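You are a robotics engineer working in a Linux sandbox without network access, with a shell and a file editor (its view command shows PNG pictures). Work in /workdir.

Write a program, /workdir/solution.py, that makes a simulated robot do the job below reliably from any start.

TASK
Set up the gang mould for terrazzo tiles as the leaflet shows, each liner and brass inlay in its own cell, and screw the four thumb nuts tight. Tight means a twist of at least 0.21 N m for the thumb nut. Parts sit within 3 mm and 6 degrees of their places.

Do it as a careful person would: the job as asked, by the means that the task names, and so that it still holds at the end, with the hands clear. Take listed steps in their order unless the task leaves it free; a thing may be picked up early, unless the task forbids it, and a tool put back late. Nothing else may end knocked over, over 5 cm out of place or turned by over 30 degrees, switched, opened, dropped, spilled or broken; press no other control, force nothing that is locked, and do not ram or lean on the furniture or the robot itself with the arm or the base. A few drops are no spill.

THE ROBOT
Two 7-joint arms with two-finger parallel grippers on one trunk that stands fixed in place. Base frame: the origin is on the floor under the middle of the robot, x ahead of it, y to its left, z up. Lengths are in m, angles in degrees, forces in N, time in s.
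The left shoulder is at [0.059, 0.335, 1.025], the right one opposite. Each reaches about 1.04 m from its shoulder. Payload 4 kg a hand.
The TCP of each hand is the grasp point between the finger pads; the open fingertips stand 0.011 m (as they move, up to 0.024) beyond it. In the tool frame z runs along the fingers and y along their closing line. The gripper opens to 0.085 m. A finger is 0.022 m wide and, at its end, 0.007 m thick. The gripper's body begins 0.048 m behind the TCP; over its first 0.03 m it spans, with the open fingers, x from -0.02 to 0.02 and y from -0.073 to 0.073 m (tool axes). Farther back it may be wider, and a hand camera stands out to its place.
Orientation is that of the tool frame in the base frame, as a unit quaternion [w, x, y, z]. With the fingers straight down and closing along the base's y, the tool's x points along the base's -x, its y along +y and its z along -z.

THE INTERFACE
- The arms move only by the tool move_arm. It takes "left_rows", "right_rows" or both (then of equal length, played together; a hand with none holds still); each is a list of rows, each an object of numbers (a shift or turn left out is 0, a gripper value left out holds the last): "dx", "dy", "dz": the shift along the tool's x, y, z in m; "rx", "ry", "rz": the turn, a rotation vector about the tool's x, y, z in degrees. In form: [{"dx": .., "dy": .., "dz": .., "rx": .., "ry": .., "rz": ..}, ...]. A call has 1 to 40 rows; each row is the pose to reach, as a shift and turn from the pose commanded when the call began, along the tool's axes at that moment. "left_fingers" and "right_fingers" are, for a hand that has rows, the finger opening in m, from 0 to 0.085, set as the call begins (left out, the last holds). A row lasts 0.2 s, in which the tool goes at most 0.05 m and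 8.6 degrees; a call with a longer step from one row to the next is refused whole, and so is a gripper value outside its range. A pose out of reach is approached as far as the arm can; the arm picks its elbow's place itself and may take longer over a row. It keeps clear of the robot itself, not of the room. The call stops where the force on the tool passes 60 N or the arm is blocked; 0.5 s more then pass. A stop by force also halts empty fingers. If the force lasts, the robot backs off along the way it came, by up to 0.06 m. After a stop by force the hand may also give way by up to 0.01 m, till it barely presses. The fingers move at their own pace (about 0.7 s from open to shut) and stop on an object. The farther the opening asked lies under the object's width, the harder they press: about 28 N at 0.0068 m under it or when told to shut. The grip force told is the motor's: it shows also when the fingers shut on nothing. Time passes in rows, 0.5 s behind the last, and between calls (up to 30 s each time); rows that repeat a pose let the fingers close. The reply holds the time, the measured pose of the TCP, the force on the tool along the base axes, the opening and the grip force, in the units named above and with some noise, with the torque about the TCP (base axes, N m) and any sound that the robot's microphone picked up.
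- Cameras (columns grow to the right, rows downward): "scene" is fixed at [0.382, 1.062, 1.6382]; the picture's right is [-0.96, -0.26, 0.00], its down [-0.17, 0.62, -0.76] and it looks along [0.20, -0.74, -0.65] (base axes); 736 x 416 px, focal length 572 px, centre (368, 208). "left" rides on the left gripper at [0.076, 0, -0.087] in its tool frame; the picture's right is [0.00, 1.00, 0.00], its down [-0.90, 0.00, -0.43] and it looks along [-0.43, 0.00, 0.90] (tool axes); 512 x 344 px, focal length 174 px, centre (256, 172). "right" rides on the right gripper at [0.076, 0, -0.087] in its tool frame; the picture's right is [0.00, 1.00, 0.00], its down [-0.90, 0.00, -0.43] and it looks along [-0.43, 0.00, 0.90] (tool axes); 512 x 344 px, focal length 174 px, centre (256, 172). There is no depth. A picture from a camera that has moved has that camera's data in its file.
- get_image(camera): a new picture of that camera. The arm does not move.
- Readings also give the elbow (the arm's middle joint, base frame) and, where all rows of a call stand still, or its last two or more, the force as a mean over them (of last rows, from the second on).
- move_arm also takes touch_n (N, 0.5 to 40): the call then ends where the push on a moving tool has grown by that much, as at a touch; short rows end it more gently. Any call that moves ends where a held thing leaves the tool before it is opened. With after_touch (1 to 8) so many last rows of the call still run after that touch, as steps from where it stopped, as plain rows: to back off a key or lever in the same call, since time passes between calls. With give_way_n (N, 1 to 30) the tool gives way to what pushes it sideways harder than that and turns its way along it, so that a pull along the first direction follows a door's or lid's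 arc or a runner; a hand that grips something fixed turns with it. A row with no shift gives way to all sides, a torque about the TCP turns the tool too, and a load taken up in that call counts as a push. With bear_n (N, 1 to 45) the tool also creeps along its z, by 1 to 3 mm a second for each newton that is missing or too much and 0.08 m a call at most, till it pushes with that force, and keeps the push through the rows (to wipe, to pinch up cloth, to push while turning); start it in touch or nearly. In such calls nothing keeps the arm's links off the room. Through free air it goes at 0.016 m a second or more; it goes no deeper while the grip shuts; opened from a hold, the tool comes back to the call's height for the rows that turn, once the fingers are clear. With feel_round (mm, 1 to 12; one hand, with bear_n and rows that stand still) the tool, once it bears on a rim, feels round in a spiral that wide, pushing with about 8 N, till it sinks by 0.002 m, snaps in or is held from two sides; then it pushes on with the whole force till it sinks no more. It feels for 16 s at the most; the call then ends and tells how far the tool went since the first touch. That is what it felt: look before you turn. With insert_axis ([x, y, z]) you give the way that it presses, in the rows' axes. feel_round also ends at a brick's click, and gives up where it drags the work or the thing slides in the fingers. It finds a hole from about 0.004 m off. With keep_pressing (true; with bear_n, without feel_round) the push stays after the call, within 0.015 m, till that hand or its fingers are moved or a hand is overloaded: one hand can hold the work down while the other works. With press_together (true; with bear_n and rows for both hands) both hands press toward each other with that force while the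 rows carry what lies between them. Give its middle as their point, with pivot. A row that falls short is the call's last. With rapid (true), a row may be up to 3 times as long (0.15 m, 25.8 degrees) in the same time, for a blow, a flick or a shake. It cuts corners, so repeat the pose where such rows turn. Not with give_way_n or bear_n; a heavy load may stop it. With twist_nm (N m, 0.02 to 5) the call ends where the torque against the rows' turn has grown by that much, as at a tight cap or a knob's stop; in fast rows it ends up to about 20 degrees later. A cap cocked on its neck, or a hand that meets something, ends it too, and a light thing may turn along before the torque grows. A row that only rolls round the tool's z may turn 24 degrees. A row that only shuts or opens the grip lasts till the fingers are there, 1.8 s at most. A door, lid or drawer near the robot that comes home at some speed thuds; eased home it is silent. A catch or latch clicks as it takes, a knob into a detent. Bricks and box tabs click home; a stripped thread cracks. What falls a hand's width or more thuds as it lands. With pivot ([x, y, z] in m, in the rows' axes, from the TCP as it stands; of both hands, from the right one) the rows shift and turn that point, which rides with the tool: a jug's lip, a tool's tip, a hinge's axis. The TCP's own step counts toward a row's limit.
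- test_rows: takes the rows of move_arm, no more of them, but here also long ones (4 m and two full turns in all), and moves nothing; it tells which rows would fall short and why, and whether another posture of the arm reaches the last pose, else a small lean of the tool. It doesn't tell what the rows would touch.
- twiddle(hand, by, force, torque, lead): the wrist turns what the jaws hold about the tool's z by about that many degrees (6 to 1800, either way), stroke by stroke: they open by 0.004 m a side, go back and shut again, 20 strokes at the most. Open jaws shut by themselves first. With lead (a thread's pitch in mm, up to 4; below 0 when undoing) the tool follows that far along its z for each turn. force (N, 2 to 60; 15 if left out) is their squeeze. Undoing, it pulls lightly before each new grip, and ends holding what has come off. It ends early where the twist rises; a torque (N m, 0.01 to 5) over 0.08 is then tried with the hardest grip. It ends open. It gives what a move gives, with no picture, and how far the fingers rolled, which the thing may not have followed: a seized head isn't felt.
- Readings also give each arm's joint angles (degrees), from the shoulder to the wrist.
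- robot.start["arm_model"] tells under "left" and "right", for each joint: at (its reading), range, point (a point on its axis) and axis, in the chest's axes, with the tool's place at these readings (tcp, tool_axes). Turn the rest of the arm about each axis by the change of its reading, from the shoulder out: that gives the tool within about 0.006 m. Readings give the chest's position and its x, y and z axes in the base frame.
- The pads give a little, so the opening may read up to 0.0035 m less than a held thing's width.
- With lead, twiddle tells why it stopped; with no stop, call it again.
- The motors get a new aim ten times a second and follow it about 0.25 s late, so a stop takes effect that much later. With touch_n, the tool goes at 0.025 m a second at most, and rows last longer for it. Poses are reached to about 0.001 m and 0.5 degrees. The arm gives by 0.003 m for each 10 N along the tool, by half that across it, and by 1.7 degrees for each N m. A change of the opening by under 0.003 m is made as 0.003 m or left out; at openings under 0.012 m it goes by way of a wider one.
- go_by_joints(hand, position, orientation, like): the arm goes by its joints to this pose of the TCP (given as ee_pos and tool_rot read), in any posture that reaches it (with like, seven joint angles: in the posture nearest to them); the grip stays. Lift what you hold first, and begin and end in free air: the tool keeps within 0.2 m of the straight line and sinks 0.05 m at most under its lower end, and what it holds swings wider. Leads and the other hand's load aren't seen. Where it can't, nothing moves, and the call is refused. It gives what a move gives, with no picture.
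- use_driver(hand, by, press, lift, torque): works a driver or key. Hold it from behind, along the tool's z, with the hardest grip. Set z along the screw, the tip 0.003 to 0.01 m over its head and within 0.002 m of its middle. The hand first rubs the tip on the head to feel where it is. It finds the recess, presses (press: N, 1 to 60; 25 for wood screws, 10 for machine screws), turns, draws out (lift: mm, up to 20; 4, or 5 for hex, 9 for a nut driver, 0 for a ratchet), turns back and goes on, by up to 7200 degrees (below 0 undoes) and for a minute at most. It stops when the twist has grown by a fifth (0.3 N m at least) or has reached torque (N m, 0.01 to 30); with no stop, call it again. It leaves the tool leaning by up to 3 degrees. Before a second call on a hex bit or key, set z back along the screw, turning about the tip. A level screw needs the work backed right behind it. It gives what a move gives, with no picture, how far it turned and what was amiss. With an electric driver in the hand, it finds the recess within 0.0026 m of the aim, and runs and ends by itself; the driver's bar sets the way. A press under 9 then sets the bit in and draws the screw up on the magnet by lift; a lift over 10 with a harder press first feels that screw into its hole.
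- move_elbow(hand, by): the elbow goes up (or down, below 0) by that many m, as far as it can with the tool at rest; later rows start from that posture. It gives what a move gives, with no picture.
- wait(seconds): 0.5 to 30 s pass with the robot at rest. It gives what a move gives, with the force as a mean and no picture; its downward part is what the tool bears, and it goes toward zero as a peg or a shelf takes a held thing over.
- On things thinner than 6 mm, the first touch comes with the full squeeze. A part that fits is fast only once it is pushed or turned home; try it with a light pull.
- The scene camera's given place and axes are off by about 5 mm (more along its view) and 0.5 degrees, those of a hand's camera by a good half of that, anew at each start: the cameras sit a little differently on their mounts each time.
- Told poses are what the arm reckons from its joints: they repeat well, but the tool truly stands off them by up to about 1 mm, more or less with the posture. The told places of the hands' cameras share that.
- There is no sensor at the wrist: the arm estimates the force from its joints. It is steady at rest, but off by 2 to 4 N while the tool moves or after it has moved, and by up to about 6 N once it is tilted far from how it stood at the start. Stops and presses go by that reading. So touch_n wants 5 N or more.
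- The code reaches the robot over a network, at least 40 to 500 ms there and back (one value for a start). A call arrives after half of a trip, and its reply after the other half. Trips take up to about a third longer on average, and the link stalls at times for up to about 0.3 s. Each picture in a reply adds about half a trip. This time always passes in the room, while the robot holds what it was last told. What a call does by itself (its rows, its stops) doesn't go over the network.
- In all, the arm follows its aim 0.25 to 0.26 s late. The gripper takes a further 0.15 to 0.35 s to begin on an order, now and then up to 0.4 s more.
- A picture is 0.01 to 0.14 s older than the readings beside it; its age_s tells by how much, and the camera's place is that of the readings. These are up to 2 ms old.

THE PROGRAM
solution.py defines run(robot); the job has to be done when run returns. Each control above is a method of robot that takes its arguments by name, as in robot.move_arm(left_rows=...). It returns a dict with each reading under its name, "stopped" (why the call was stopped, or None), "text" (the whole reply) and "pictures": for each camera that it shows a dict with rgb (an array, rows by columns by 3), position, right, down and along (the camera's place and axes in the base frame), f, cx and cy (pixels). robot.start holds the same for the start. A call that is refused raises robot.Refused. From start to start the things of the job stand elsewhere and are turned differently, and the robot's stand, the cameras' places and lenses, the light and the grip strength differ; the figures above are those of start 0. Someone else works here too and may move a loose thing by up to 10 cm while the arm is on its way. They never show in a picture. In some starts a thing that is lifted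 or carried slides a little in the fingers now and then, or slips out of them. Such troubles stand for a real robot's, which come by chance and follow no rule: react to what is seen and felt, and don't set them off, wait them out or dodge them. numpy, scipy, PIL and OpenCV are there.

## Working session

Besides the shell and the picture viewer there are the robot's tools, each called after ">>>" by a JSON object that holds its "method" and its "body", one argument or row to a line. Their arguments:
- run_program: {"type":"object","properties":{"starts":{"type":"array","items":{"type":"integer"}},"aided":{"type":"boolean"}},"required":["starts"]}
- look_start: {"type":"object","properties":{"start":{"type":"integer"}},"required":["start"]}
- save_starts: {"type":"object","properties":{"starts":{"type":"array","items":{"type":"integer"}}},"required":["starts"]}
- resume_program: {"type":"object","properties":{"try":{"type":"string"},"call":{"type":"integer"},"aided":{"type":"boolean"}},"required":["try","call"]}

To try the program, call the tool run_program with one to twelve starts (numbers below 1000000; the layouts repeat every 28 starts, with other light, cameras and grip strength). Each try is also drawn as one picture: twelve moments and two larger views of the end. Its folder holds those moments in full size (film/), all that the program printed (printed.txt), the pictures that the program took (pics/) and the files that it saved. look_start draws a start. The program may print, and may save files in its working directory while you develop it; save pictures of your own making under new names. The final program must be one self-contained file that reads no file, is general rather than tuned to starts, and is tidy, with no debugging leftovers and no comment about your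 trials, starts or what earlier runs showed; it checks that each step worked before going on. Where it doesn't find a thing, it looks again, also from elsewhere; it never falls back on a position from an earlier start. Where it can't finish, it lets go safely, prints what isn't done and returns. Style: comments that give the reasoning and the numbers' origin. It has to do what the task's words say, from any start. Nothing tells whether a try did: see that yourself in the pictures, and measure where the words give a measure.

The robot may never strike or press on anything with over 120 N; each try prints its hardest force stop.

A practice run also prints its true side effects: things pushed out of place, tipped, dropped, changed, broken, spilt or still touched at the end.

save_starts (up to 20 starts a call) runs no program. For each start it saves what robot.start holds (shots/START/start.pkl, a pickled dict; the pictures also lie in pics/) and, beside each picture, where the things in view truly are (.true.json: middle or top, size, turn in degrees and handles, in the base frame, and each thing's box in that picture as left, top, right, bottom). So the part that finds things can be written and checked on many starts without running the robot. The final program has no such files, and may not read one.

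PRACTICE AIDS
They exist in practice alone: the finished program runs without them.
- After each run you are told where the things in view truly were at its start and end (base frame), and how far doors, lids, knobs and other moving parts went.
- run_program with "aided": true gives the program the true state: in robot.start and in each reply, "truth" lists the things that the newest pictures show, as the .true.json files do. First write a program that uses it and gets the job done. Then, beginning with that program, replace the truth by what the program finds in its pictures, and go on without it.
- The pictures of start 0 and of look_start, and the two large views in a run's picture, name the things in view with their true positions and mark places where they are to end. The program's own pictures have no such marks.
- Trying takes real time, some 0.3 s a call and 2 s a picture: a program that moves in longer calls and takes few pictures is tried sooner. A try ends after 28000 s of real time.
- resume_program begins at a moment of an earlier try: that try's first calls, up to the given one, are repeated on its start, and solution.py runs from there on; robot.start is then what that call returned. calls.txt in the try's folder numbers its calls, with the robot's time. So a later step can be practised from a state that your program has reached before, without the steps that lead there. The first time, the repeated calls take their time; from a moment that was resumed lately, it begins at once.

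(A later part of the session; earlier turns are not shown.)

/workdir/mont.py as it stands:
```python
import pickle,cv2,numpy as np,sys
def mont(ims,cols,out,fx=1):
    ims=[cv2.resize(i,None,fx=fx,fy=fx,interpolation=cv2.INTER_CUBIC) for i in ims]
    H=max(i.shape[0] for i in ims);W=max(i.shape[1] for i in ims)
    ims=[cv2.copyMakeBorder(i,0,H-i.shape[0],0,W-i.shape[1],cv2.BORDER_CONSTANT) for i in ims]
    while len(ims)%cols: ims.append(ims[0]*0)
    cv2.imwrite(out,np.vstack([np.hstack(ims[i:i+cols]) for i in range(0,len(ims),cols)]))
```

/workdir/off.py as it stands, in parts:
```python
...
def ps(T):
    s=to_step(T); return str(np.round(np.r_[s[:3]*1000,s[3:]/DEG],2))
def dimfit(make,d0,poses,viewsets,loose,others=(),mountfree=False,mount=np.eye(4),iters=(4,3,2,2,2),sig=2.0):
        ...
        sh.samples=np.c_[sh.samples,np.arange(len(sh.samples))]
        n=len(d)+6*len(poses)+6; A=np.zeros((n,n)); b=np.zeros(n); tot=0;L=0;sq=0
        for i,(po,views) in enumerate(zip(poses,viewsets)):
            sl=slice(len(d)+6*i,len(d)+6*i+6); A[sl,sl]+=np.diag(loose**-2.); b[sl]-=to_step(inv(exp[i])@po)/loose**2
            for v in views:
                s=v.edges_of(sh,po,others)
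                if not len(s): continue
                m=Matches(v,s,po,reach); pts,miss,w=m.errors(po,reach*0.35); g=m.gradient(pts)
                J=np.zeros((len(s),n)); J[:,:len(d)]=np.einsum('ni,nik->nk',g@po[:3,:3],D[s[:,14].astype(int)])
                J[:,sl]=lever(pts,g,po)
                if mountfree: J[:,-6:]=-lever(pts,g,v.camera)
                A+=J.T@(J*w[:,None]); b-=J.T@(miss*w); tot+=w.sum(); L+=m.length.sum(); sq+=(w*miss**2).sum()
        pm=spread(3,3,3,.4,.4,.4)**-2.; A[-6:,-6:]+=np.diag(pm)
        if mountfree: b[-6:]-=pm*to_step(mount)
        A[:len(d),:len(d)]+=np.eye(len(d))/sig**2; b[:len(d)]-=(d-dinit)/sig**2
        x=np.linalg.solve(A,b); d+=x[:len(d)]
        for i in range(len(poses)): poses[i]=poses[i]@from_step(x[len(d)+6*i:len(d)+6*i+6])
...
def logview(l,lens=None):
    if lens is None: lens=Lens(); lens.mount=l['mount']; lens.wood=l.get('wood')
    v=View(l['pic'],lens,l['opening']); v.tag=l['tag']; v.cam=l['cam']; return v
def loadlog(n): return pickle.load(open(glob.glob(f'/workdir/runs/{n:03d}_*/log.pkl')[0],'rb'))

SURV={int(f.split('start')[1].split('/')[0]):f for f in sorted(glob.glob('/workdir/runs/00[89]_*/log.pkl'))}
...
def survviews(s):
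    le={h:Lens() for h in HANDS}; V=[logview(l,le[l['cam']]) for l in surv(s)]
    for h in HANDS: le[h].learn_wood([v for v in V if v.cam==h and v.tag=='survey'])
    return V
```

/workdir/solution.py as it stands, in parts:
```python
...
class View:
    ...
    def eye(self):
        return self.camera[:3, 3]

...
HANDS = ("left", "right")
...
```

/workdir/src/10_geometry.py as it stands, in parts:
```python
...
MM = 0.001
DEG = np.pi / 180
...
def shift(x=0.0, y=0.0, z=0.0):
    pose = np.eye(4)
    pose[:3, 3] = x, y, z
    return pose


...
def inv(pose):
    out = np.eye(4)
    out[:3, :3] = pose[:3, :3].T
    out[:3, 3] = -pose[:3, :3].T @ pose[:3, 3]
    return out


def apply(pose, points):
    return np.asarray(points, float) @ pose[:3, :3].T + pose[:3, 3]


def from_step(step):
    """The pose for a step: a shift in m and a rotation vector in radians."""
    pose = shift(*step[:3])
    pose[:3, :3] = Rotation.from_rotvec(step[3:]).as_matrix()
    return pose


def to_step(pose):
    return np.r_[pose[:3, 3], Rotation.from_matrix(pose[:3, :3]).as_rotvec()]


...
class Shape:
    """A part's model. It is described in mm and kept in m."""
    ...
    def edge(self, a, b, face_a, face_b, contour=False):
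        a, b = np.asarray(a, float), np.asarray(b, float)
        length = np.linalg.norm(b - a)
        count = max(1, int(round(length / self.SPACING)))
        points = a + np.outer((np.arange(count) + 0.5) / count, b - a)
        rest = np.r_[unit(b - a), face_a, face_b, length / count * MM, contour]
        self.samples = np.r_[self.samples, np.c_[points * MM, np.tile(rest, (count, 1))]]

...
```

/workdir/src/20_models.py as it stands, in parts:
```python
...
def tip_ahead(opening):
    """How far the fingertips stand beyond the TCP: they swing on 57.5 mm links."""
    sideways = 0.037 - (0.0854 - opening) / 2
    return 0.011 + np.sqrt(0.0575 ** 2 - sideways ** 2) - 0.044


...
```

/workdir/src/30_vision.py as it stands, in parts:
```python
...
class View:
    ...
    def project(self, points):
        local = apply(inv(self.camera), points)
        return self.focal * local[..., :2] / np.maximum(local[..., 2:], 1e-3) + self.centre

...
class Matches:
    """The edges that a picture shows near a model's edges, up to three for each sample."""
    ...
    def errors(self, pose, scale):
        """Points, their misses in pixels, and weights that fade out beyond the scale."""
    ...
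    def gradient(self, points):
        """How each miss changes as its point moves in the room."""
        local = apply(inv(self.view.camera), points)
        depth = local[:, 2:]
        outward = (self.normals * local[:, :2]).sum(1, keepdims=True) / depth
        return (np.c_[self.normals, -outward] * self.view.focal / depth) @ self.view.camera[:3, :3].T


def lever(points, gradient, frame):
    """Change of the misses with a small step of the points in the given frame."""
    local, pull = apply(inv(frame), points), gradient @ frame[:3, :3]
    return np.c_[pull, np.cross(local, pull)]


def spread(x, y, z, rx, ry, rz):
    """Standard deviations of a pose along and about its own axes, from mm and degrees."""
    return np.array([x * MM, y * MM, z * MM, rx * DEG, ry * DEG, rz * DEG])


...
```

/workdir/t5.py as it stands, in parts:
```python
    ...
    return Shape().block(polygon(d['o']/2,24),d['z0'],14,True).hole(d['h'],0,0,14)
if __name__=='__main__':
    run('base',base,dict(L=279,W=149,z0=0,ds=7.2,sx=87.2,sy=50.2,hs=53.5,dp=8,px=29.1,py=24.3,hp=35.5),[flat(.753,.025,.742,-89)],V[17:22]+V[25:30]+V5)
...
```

View /workdir/v/a.png

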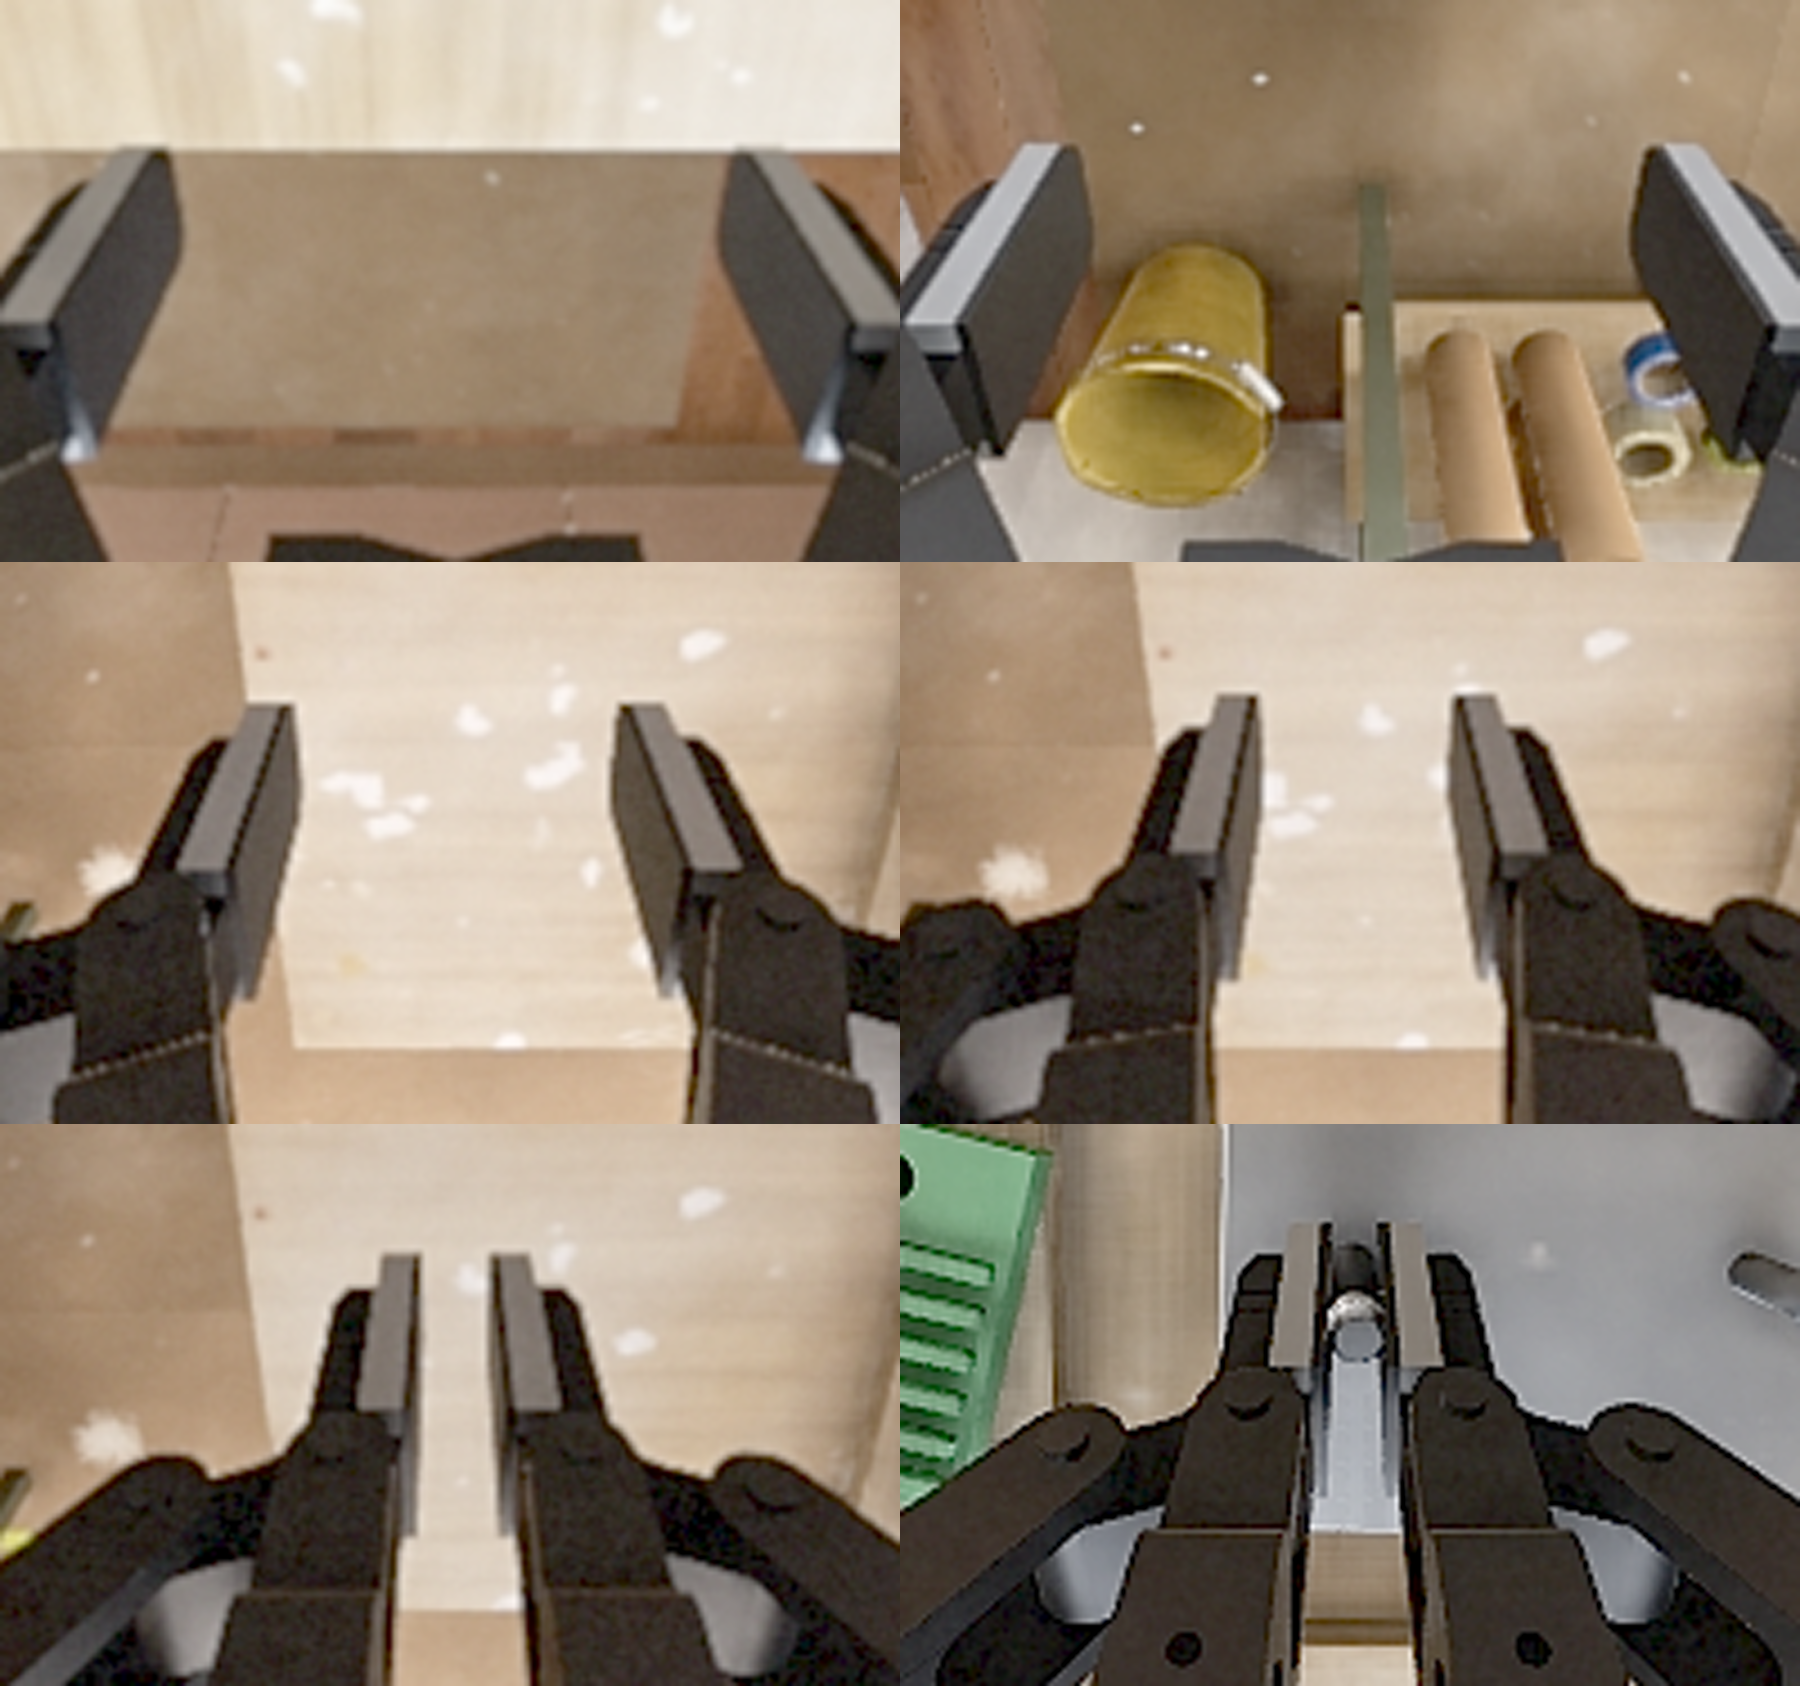

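```bash
cd /workdir; cat > t11.py <<'EOF'
from off import *
def pads(d,opening=85.1):
    s=Shape(); tip=tip_ahead(opening*MM)/MM+d['tip']; h=opening/2+d['in']; o=opening/2+d['out']; n=d['near']; f=d['far']
    for k in (-1,1):
        s.edge((n,k*h,tip),(n,k*o,tip),X,Z)
        s.edge((n-1,k*h,tip),(f+1,k*h,tip),-k*Y,Z)
        s.edge((f,k*h,tip-1),(f,k*h,tip-36),-k*Y,-X)
        s.edge((n,k*o,tip),(n,k*o,tip-10),X,k*Y)
    return s
d0=dict(tip=0,out=7,near=11,far=-11,**{'in':0})
def fitpads(sh,views,reaches=(8,5,3,2,2)):
    lens=views[0].lens; prior=spread(2,2,2,.2,.2,.2)**-2.
    for reach in reaches:
        M=[Matches(v,sh.samples,v.tool,reach) for v in views]
        for scale in np.array([.6,.45,.3,.3])*reach:
            A=np.diag(prior); b=-prior*to_step(lens.mount)
            for m in M:
                p,miss,w=m.errors(m.view.tool,scale); J=-lever(p,m.gradient(p),m.view.camera); w=w/max(1,scale)**2/len(views)*4
                A=A+J.T@(J*w[:,None]); b=b-J.T@(miss*w)
            lens.mount=lens.mount@from_step(np.linalg.solve(A,b))
    R=np.array([m.errors(m.view.tool,.7)[1:] for m in M]); return (R[:,0]*R[:,1]).sum(0)/R[:,1].sum(0).clip(1e-3),R[:,1].mean(0)
if __name__=='__main__':
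    sh=pads(d0); allm=[];res=[];ims=[]
    for s in sorted(SURV):
        V=survviews(s)
        for h in HANDS:
            vs=[v for v in V if v.cam==h]; r,w=fitpads(sh,vs[:5]); m1=vs[0].lens.mount.copy(); vs[0].lens.mount=np.eye(4); fitpads(sh,vs[5:])
            print(s,h[0],ps(m1),ps(inv(m1)@vs[0].lens.mount),round(w.mean(),2)); allm.append(to_step(m1)); res.append(r)
            if s in(3,13):
                v=vs[5]; im=cv2.resize(((v.rgb[...,::-1]/255.)**.5*255).astype(np.uint8),None,fx=6,fy=6,interpolation=cv2.INTER_CUBIC)
                for u in (v.project(apply(v.tool,sh.samples[:,:3]))+.5)*6-.5: cv2.circle(im,(int(u[0]),int(u[1])),1,(255,0,255),-1)
                ims.append(np.hstack([im[185*6:275*6,145*6:210*6],im[185*6:275*6,302*6:367*6]]))
    A=np.array(allm)*[1e3,1e3,1e3,1/DEG,1/DEG,1/DEG]; print(A.mean(0).round(2),A.std(0).round(2)); print(np.mean(res,0).round(2))
    mont(ims,2,'v/a.png')
EOF
python3 t11.py
```

```text
0 l [-1.05 -2.2   4.63  0.21  0.03  0.04] [ 0.1   0.05 -0.11  0.03 -0.03  0.07] 1.33
0 r [-0.49  2.27  2.89  0.19 -0.11  0.16] [-0.31  0.1  -0.04  0.08  0.1  -0.14] 1.41
1 l [-1.72  1.73  0.32  0.17 -0.05 -0.07] [ 0.23 -0.04 -0.12 -0.07 -0.08  0.08] 1.22
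1 r [ 0.86  0.6  -0.03 -0.04  0.05  0.02] [ 0.09  0.1  -0.01  0.06 -0.04 -0.03] 1.18
2 l [ 1.84  0.62  3.86  0.13  0.01 -0.  ] [-0.02 -0.    0.   -0.01  0.   -0.  ] 1.34
2 r [-0.67 -0.06  1.69 -0.01  0.02  0.13] [-0.08  0.04  0.07 -0.03  0.02 -0.05] 1.21
3 l [ 0.35  0.49  0.   -0.02 -0.11 -0.12] [-0.02 -0.09 -0.09 -0.01  0.01  0.02] 1.12
3 r [-0.29  1.41 -0.37 -0.09  0.07 -0.07] [ 0.16  0.07  0.15  0.03 -0.05  0.02] 1.12
7 l [-1.15  0.8   4.51  0.02  0.01 -0.04] [ 0.19  0.16 -0.11  0.07 -0.07  0.08] 1.33
7 r [ 1.18  0.04 -5.41  0.02  0.   -0.08] [ 0.09  0.11  0.04 -0.02 -0.04 -0.03] 1.1
8 l [ 1.29  2.21  4.48 -0.05 -0.07 -0.14] [-0.02  0.04 -0.09  0.07  0.02  0.05] 1.16
8 r [ 0.41 -0.26 -1.52  0.04 -0.01  0.03] [-0.11 -0.06  0.23 -0.12  0.06  0.01] 1.2
11 l [ 2.89  2.92 -2.19  0.03  0.02 -0.11] [-0.14  0.06 -0.01  0.07  0.05 -0.01] 1.27
11 r [ 1.88 -0.37  5.98  0.16 -0.07 -0.07] [-0.26  0.09  0.03 -0.    0.09 -0.09] 1.35
13 l [ 2.05  3.32  2.2   0.04  0.12 -0.15] [ 0.21  0.   -0.09 -0.01 -0.08  0.08] 1.18
13 r [-1.12 -1.77 -3.39  0.   -0.12 -0.07] [-0.09  0.17  0.1   0.04  0.01 -0.09] 1.08
14 l [-1.73  0.03  4.87  0.07  0.01  0.06] [-0.06  0.06 -0.06  0.06  0.03  0.02] 1.3
14 r [-3.15 -0.37 -0.08  0.15 -0.15  0.03] [-0.15  0.08  0.08 -0.02  0.05 -0.07] 1.33
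19 l [-1.03  0.95 -0.02  0.07 -0.01  0.06] [-0.08 -0.03  0.03 -0.    0.01 -0.04] 1.21
19 r [-0.57 -2.15  3.61  0.09 -0.02  0.11] [ 0.    0.09  0.03  0.03  0.   -0.03] 1.28
22 l [-2.58 -1.31  3.84  0.22 -0.07 -0.11] [ 0.09 -0.01 -0.14 -0.01 -0.01  0.06] 1.34
22 r [ 1.39  1.16  5.09  0.19 -0.04  0.06] [-0.21  0.09  0.04 -0.05  0.08 -0.08] 1.31
24 l [-1.18 -0.63  4.04  0.12 -0.01  0.12] [-0.09  0.12 -0.   -0.05  0.14  0.13] 1.27
24 r [-1.44  1.08  0.65 -0.08 -0.02  0.11] [ 0.09  0.18  0.18 -0.01 -0.06 -0.03] 1.12
[-0.17  0.44  1.65  0.07 -0.02 -0.  ] [1.54 1.44 2.92 0.09 0.06 0.09]
[-0.11 -0.09  0.01  0.2   0.09 -0.59  0.12 -0.07 -0.1  -0.09 -0.09 -0.11
 -0.08 -0.08 -0.09 -0.06  0.11  0.45  0.46  0.22  0.11  0.09  0.1   0.11
  0.1   0.08  0.08  0.09  0.07  0.07  0.07  0.06  0.03  0.02  0.02  0.03
  0.04 -0.01  0.02  0.02 -0.03  0.24  0.4  -1.03 -0.97 -0.91 -0.88 -0.91
  0.01  0.1   0.24  0.03  0.32  0.36 -0.12  0.05  0.11  0.09  0.09  0.11
  0.07  0.07  0.11  0.04 -0.15 -0.47 -0.46 -0.23 -0.11 -0.13 -0.11 -0.11
 -0.09 -0.09 -0.08 -0.08 -0.07 -0.07 -0.05 -0.05 -0.06 -0.04 -0.03 -0.01
 -0.04 -0.01 -0.02  0.    0.07 -0.33  0.3   1.02  1.    0.99  0.96  0.92]
```

View /workdir/v/a.png

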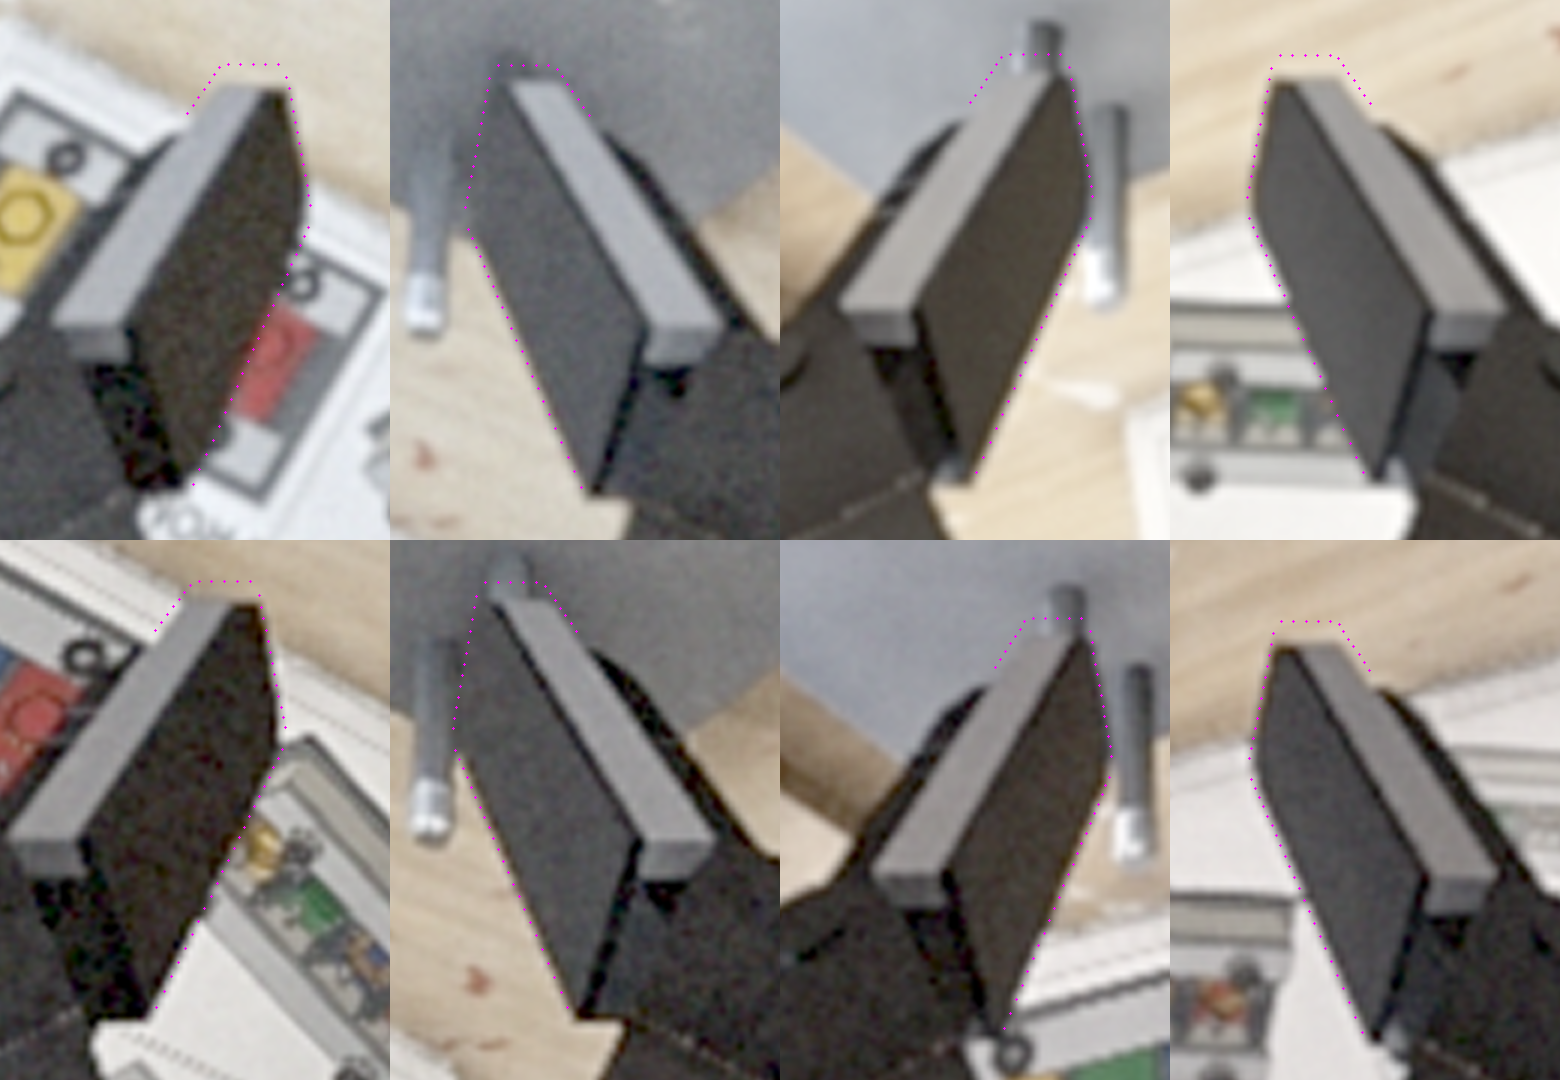

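```bash
cd /workdir; cat > t12.py <<'EOF'
from off import *
from t11 import fitpads
def pads(d,opening=85.1):
    s=Shape(); tip=tip_ahead(opening*MM)/MM+d['tip']; h=opening/2+d['in']; o=opening/2+d['out']; n=d['near']; f=d['far']; m=opening/2+d['mid']
    for k in (-1,1):
        s.edge((n,k*(m+1),tip),(n,k*(o-1),tip),X,Z)
        s.edge((8,k*h,tip+d['t2']),(-8,k*h,tip+d['t2']),-k*Y,Z)
        s.edge((f,k*h,tip-4),(f,k*h,tip-34),-k*Y,-X)
        s.edge((n,k*o,tip-1),(n,k*o,tip-35.5),X,k*Y)
        s.edge((n,k*m,tip-2),(n,k*m,tip-35),X,-k*Y)
    return s
if __name__=='__main__':
    d=dict(tip=-1.5,out=7.5,near=11,far=-11,mid=1.3,t2=0,**{'in':0}); names=['tip','out','far','mid','in']
    C=[]
    for s in sorted(SURV):
        V=survviews(s)
        for h in HANDS:
            vs=[v for v in V if v.cam==h][::2]; C.append(vs); vs[0].lens.mount=shift(z=-0.0)
    first=True
    for it in range(6):
        sh=pads(d)
        if first:
            from t11 import pads as p0,d0
            for vs in C: fitpads(p0(dict(d0,tip=-2.5)),vs)
            first=False
        D=[]
        for k in names:
            dd=dict(d); dd[k]+=1e-4; D.append((pads(dd).samples[:,:3]-sh.samples[:,:3])/1e-4)
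        D=np.stack(D,-1); n=len(names); N=n+6*len(C); A=np.zeros((N,N)); b=np.zeros(N); A[:n,:n]=np.eye(n)/9; R=[]
        for i,vs in enumerate(C):
            sl=slice(n+6*i,n+6*i+6); pr=spread(1.6,1.6,2.9,.2,.2,.2)**-2.; A[sl,sl]+=np.diag(pr); b[sl]-=pr*to_step(vs[0].lens.mount)
            for v in vs:
                m=Matches(v,sh.samples,v.tool,3 if it<2 else 2); p,miss,w=m.errors(v.tool,1.2 if it<2 else .6); g=m.gradient(p); J=np.zeros((len(p),N))
                J[:,:n]=np.einsum('ni,nik->nk',g@v.tool[:3,:3],D); J[:,sl]=-lever(p,g,v.camera); A+=J.T@(J*w[:,None]); b-=J.T@(miss*w); R.append((miss,w))
        x=np.linalg.solve(A,b)
        for k,dx in zip(names,x): d[k]+=dx
        for i,vs in enumerate(C): vs[0].lens.mount=vs[0].lens.mount@from_step(x[n+6*i:n+6*i+6])
        print({k:round(float(v),2) for k,v in d.items()},np.sqrt(np.diag(np.linalg.inv(A)))[:n].round(2))
    M=np.array([to_step(vs[0].lens.mount) for vs in C])*[1e3,1e3,1e3,1/DEG,1/DEG,1/DEG]; print(M.mean(0).round(2),M.std(0).round(2)); print(M[:8].round(2))
    R=np.array(R); print(((R[:,0]*R[:,1]).sum(0)/R[:,1].sum(0)).round(2)[:len(sh.samples)//2])
    ims=[]
    L=loadlog(7); le=C[0][0].lens
    for v,op in [(C[6][2],85.1),(C[15][3],85.1)]+[(logview(L[i],le),L[i]['opening']*1000) for i in (22,24)]:
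        sh=pads(d,op); im=cv2.resize(((v.rgb[...,::-1]/255.)**.5*255).astype(np.uint8),None,fx=5,fy=5,interpolation=cv2.INTER_CUBIC)
        for u in (v.project(apply(v.tool,sh.samples[:,:3]))+.5)*5-.5: cv2.circle(im,(int(u[0]),int(u[1])),1,(255,0,255),-1)
        ims.append(im[180*5:275*5,150*5:362*5])
    mont(ims,2,'v/a.png',fx=.85)
EOF
python3 t12.py
```

```text
{'tip': 0.26, 'out': 7.15, 'near': 11.0, 'far': -11.66, 'mid': 1.59, 't2': 0.0, 'in': 0.69} [0.61 0.3  0.16 0.26 0.26]
{'tip': 0.93, 'out': 7.18, 'near': 11.0, 'far': -11.67, 'mid': 1.8, 't2': 0.0, 'in': 0.86} [0.61 0.29 0.16 0.26 0.26]
{'tip': 0.91, 'out': 7.2, 'near': 11.0, 'far': -11.61, 'mid': 1.81, 't2': 0.0, 'in': 0.84} [0.62 0.29 0.18 0.26 0.26]
{'tip': 0.85, 'out': 7.2, 'near': 11.0, 'far': -11.55, 'mid': 1.82, 't2': 0.0, 'in': 0.82} [0.62 0.29 0.18 0.26 0.26]
{'tip': 0.79, 'out': 7.2, 'near': 11.0, 'far': -11.5, 'mid': 1.82, 't2': 0.0, 'in': 0.79} [0.62 0.29 0.18 0.26 0.26]
{'tip': 0.71, 'out': 7.2, 'near': 11.0, 'far': -11.43, 'mid': 1.82, 't2': 0.0, 'in': 0.76} [0.62 0.29 0.18 0.26 0.26]
[-0.14  0.1   0.16  0.12 -0.03  0.  ] [1.52 1.44 2.99 0.08 0.11 0.1 ]
[[-0.97 -2.61  3.05  0.25  0.01  0.09]
 [-0.52  1.95  1.64  0.1  -0.11  0.11]
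 [-1.61  1.34 -1.18  0.14 -0.09 -0.04]
 [ 0.85  0.27 -1.53  0.06  0.06  0.02]
 [ 1.85  0.16  2.59  0.02  0.01 -0.01]
 [-0.61 -0.42  0.14  0.07 -0.    0.13]
 [ 0.56 -0.04 -1.66  0.11 -0.19 -0.11]
 [-0.47  1.23 -2.09  0.21  0.14 -0.1 ]]
[-0.11 -0.14  0.17 -0.01 -0.05 -0.04 -0.04 -0.06 -0.04 -0.02 -0.03 -0.03
  0.02  0.03  0.01  0.03  0.04  0.02  0.04  0.03  0.02  0.   -0.   -0.01
 -0.   -0.02 -0.03 -0.04 -0.04 -0.03 -0.05 -0.06 -0.04 -0.17 -0.41 -0.25
 -0.19 -0.2  -0.21 -0.18 -0.11 -0.18 -0.04  0.04  0.09  0.1   0.09  0.09
  0.07  0.09  0.06  0.06  0.04  0.04  0.03  0.01 -0.28 -0.32  0.02  0.03
  0.03  0.02  0.01  0.03  0.01 -0.    0.01  0.02  0.02  0.01  0.01  0.01
  0.01  0.01 -0.    0.01  0.01  0.01]
```

View /workdir/v/a.png

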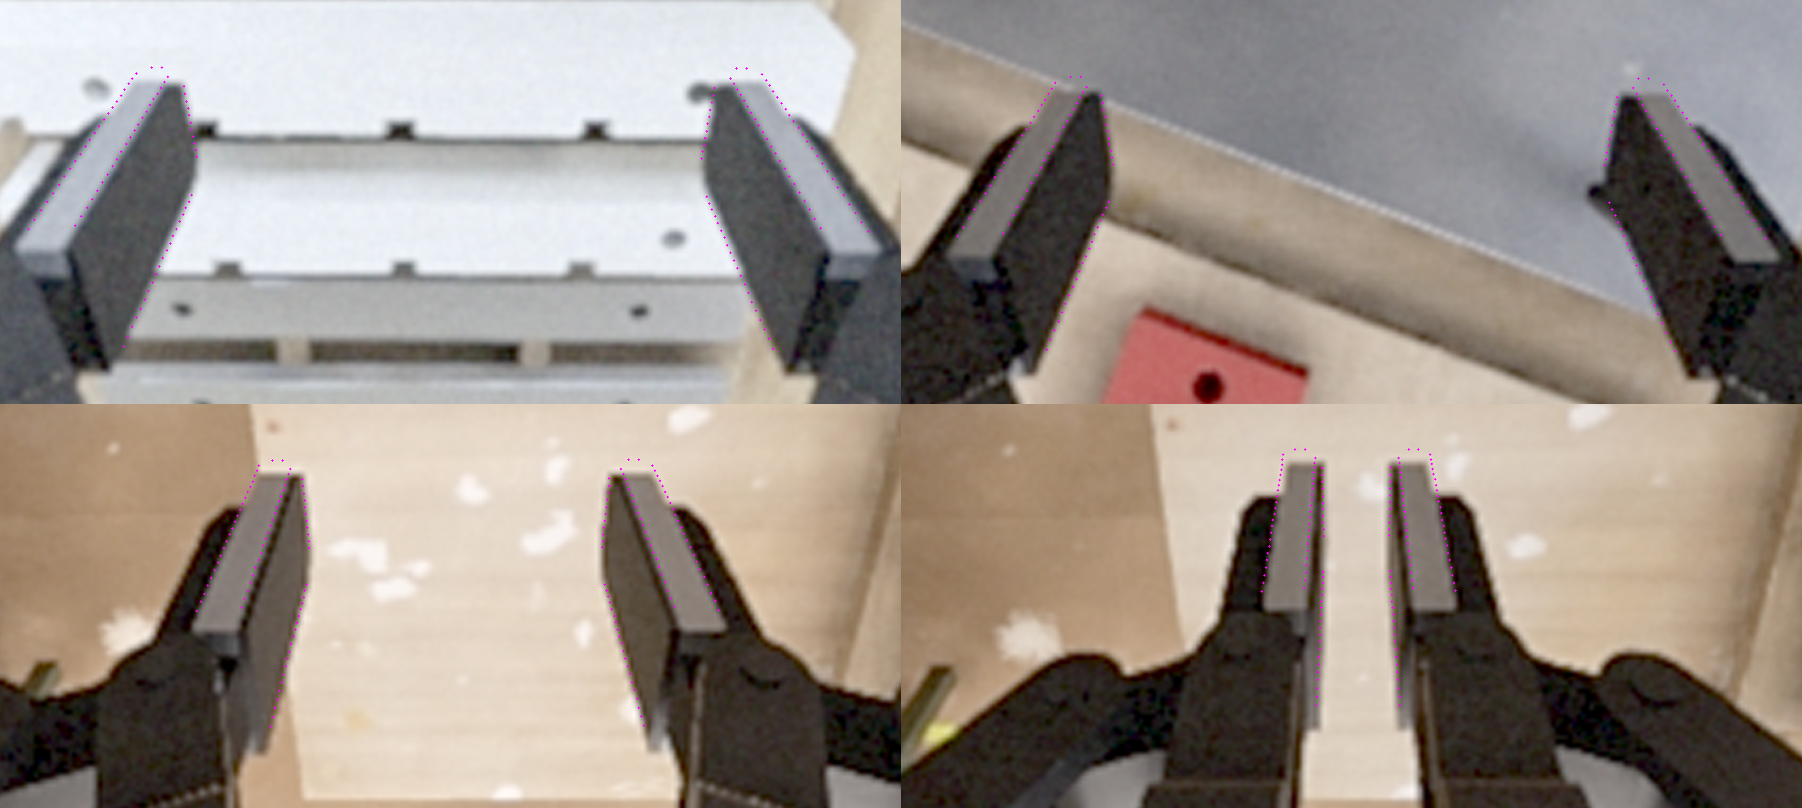

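```bash
cd /workdir; ls; wc -l src/*.py dev/*.py; cat mk.sh; cat src/10_geometry.py
```

```text
dev
geo.py
m0.pkl
m0l.pkl
mk.sh
mont.py
off.py
pics
runs
shots
solution.py
src
start0
t1.py
t10.py
t11.py
t12.py
t2.py
t3.py
t4.py
t5.py
t6.py
t7.py
t8.py
t9.py
truth.py
v
  178 src/10_geometry.py
  114 src/20_models.py
   28 src/25_kinds.py
  262 src/30_vision.py
  147 src/35_find.py
  129 src/40_arms.py
   20 dev/e1.py
   45 dev/e2.py
   37 dev/e3.py
   34 dev/e4.py
   16 dev/e5.py
   35 dev/explib.py
   22 dev/rec.py
 1067 total
cd /workdir; cat src/*.py dev/rec.py "$@" > solution.py; python3 -c "import ast;ast.parse(open('solution.py').read())"
import functools
import itertools

import cv2
import numpy as np
from scipy.spatial import ConvexHull
from scipy.spatial.transform import Rotation

MM = 0.001
DEG = np.pi / 180
X, Y, Z = np.eye(3)


# ---------------------------------------------------------------------------
# Poses (4 x 4 matrices)
# ---------------------------------------------------------------------------

def shift(x=0.0, y=0.0, z=0.0):
    pose = np.eye(4)
    pose[:3, 3] = x, y, z
    return pose


def turn(axis, degrees):
    pose = np.eye(4)
    pose[:3, :3] = Rotation.from_rotvec(np.asarray(axis, float) * degrees * DEG).as_matrix()
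    return pose


def flat(x, y, z, yaw):
    return shift(x, y, z) @ turn(Z, yaw)


def inv(pose):
    out = np.eye(4)
    out[:3, :3] = pose[:3, :3].T
    out[:3, 3] = -pose[:3, :3].T @ pose[:3, 3]
    return out


def apply(pose, points):
    return np.asarray(points, float) @ pose[:3, :3].T + pose[:3, 3]


def from_step(step):
    """The pose for a step: a shift in m and a rotation vector in radians."""
    pose = shift(*step[:3])
    pose[:3, :3] = Rotation.from_rotvec(step[3:]).as_matrix()
    return pose


def to_step(pose):
    return np.r_[pose[:3, 3], Rotation.from_matrix(pose[:3, :3]).as_rotvec()]


def apart(a, b):
    """Distance in m and angle in degrees between two poses."""
    step = to_step(inv(a) @ b)
    return np.linalg.norm(step[:3]), np.linalg.norm(step[3:]) / DEG


def yaw_of(pose):
    return np.arctan2(pose[1, 0] - pose[0, 1], pose[0, 0] + pose[1, 1]) / DEG


def tilt_of(pose):
    return np.arccos(np.clip(pose[2, 2], -1, 1)) / DEG


def levelled(pose):
    return flat(*pose[:3, 3], yaw_of(pose))


def raised(pose, height):
    return shift(z=height) @ pose


def wrap(degrees, period=360.0):
    return (degrees + period / 2) % period - period / 2


def unit(v):
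    return v / np.maximum(np.linalg.norm(v, axis=-1, keepdims=True), 1e-12)


# ---------------------------------------------------------------------------
# Shapes: convex solids (what blocks a view or a finger) and edges (what a
# picture shows)
# ---------------------------------------------------------------------------

class Solid:
    """The convex hull of some points."""

    def __init__(self, corners):
        self.corners = np.asarray(corners, float)
        planes = ConvexHull(self.corners).equations
        planes = planes[np.unique(planes.round(6) + 0.0, axis=0, return_index=True)[1]]
        self.normals, self.offsets = planes[:, :3], planes[:, 3]
        self.middle = (self.corners.min(0) + self.corners.max(0)) / 2
        self.radius = np.linalg.norm(self.corners - self.middle, axis=1).max()

    def gap(self, points):
        """How far the points are outside (below zero: inside)."""
        return (points @ self.normals.T + self.offsets).max(-1)

    def hides(self, eye, points, grow):
        """Which sight lines from the eye to the points pass through the solid."""
        start = self.normals @ eye + self.offsets - grow
        slope = (points - eye) @ self.normals.T
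        at = -start / np.where(np.abs(slope) < 1e-12, 1e-12, slope)
        enters = np.where(slope < 0, at, 0.0).max(1)
        leaves = np.where(slope >= 0, at, 1.0).min(1)
        return enters < np.minimum(leaves, 1.0)


def rectangle(length, width, x=0.0, y=0.0):
    return np.array([(-1, -1), (1, -1), (1, 1), (-1, 1)]) * (length / 2, width / 2) + (x, y)


def polygon(radius, corners=24, x=0.0, y=0.0, first=0.0):
    a = first * DEG + np.arange(corners) * 2 * np.pi / corners
    return radius * np.c_[np.cos(a), np.sin(a)] + (x, y)


def prism(outline, low, high):
    return [(x, y, z) for x, y in outline for z in (low, high)]


class Shape:
    """A part's model. It is described in mm and kept in m."""

    SPACING = 1.5  # mm between edge samples: about two pixels from close by

    def __init__(self):
        self.solids, self.middles, self.radii = [], np.zeros((0, 3)), np.zeros(0)
        # per sample: point, direction, the normals of the two faces that meet
        # there, the length that it stands for, and 1 if it shows only as a contour
        self.samples = np.zeros((0, 14))

    def edge(self, a, b, face_a, face_b, contour=False):
        a, b = np.asarray(a, float), np.asarray(b, float)
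        length = np.linalg.norm(b - a)
        count = max(1, int(round(length / self.SPACING)))
        points = a + np.outer((np.arange(count) + 0.5) / count, b - a)
        rest = np.r_[unit(b - a), face_a, face_b, length / count * MM, contour]
        self.samples = np.r_[self.samples, np.c_[points * MM, np.tile(rest, (count, 1))]]

    def rim(self, outline, z, face=Z, inward=False):
        """The edge where walls along an anticlockwise outline meet a level face."""
        for a, b in zip(outline, np.roll(outline, -1, 0)):
            wall = unit(np.array([b[1] - a[1], a[0] - b[0], 0.0]))
            self.edge((*a, z), (*b, z), face, -wall if inward else wall)
        return self

    def walls(self, outline, low, high, smooth=False):
        """The upright edges of a prism; those of a round one show only as its contour."""
        sides = np.roll(outline, -1, 0) - outline
        normals = unit(np.c_[sides[:, 1], -sides[:, 0], np.zeros(len(sides))])
        for i, corner in enumerate(outline):
            self.edge((*corner, low), (*corner, high), normals[i - 1], normals[i], smooth)
        return self

    def solid(self, outline, low, high):
        return self.lump(prism(outline, low, high))

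    def lump(self, corners):
        """A convex solid of which only the room that it takes matters."""
        solid = Solid(np.asarray(corners, float) * MM)
        self.solids.append(solid)
        self.middles, self.radii = np.r_[self.middles, [solid.middle]], np.r_[self.radii, solid.radius]
        return self

    def block(self, outline, low, high, smooth=False):
        self.rim(outline, high).rim(outline, low, -Z).walls(outline, low, high, smooth)
        return self.solid(outline, low, high)

    def hole(self, diameter, x, y, z):
        return self.rim(polygon(diameter / 2, 16, x, y), z, inward=True)
```

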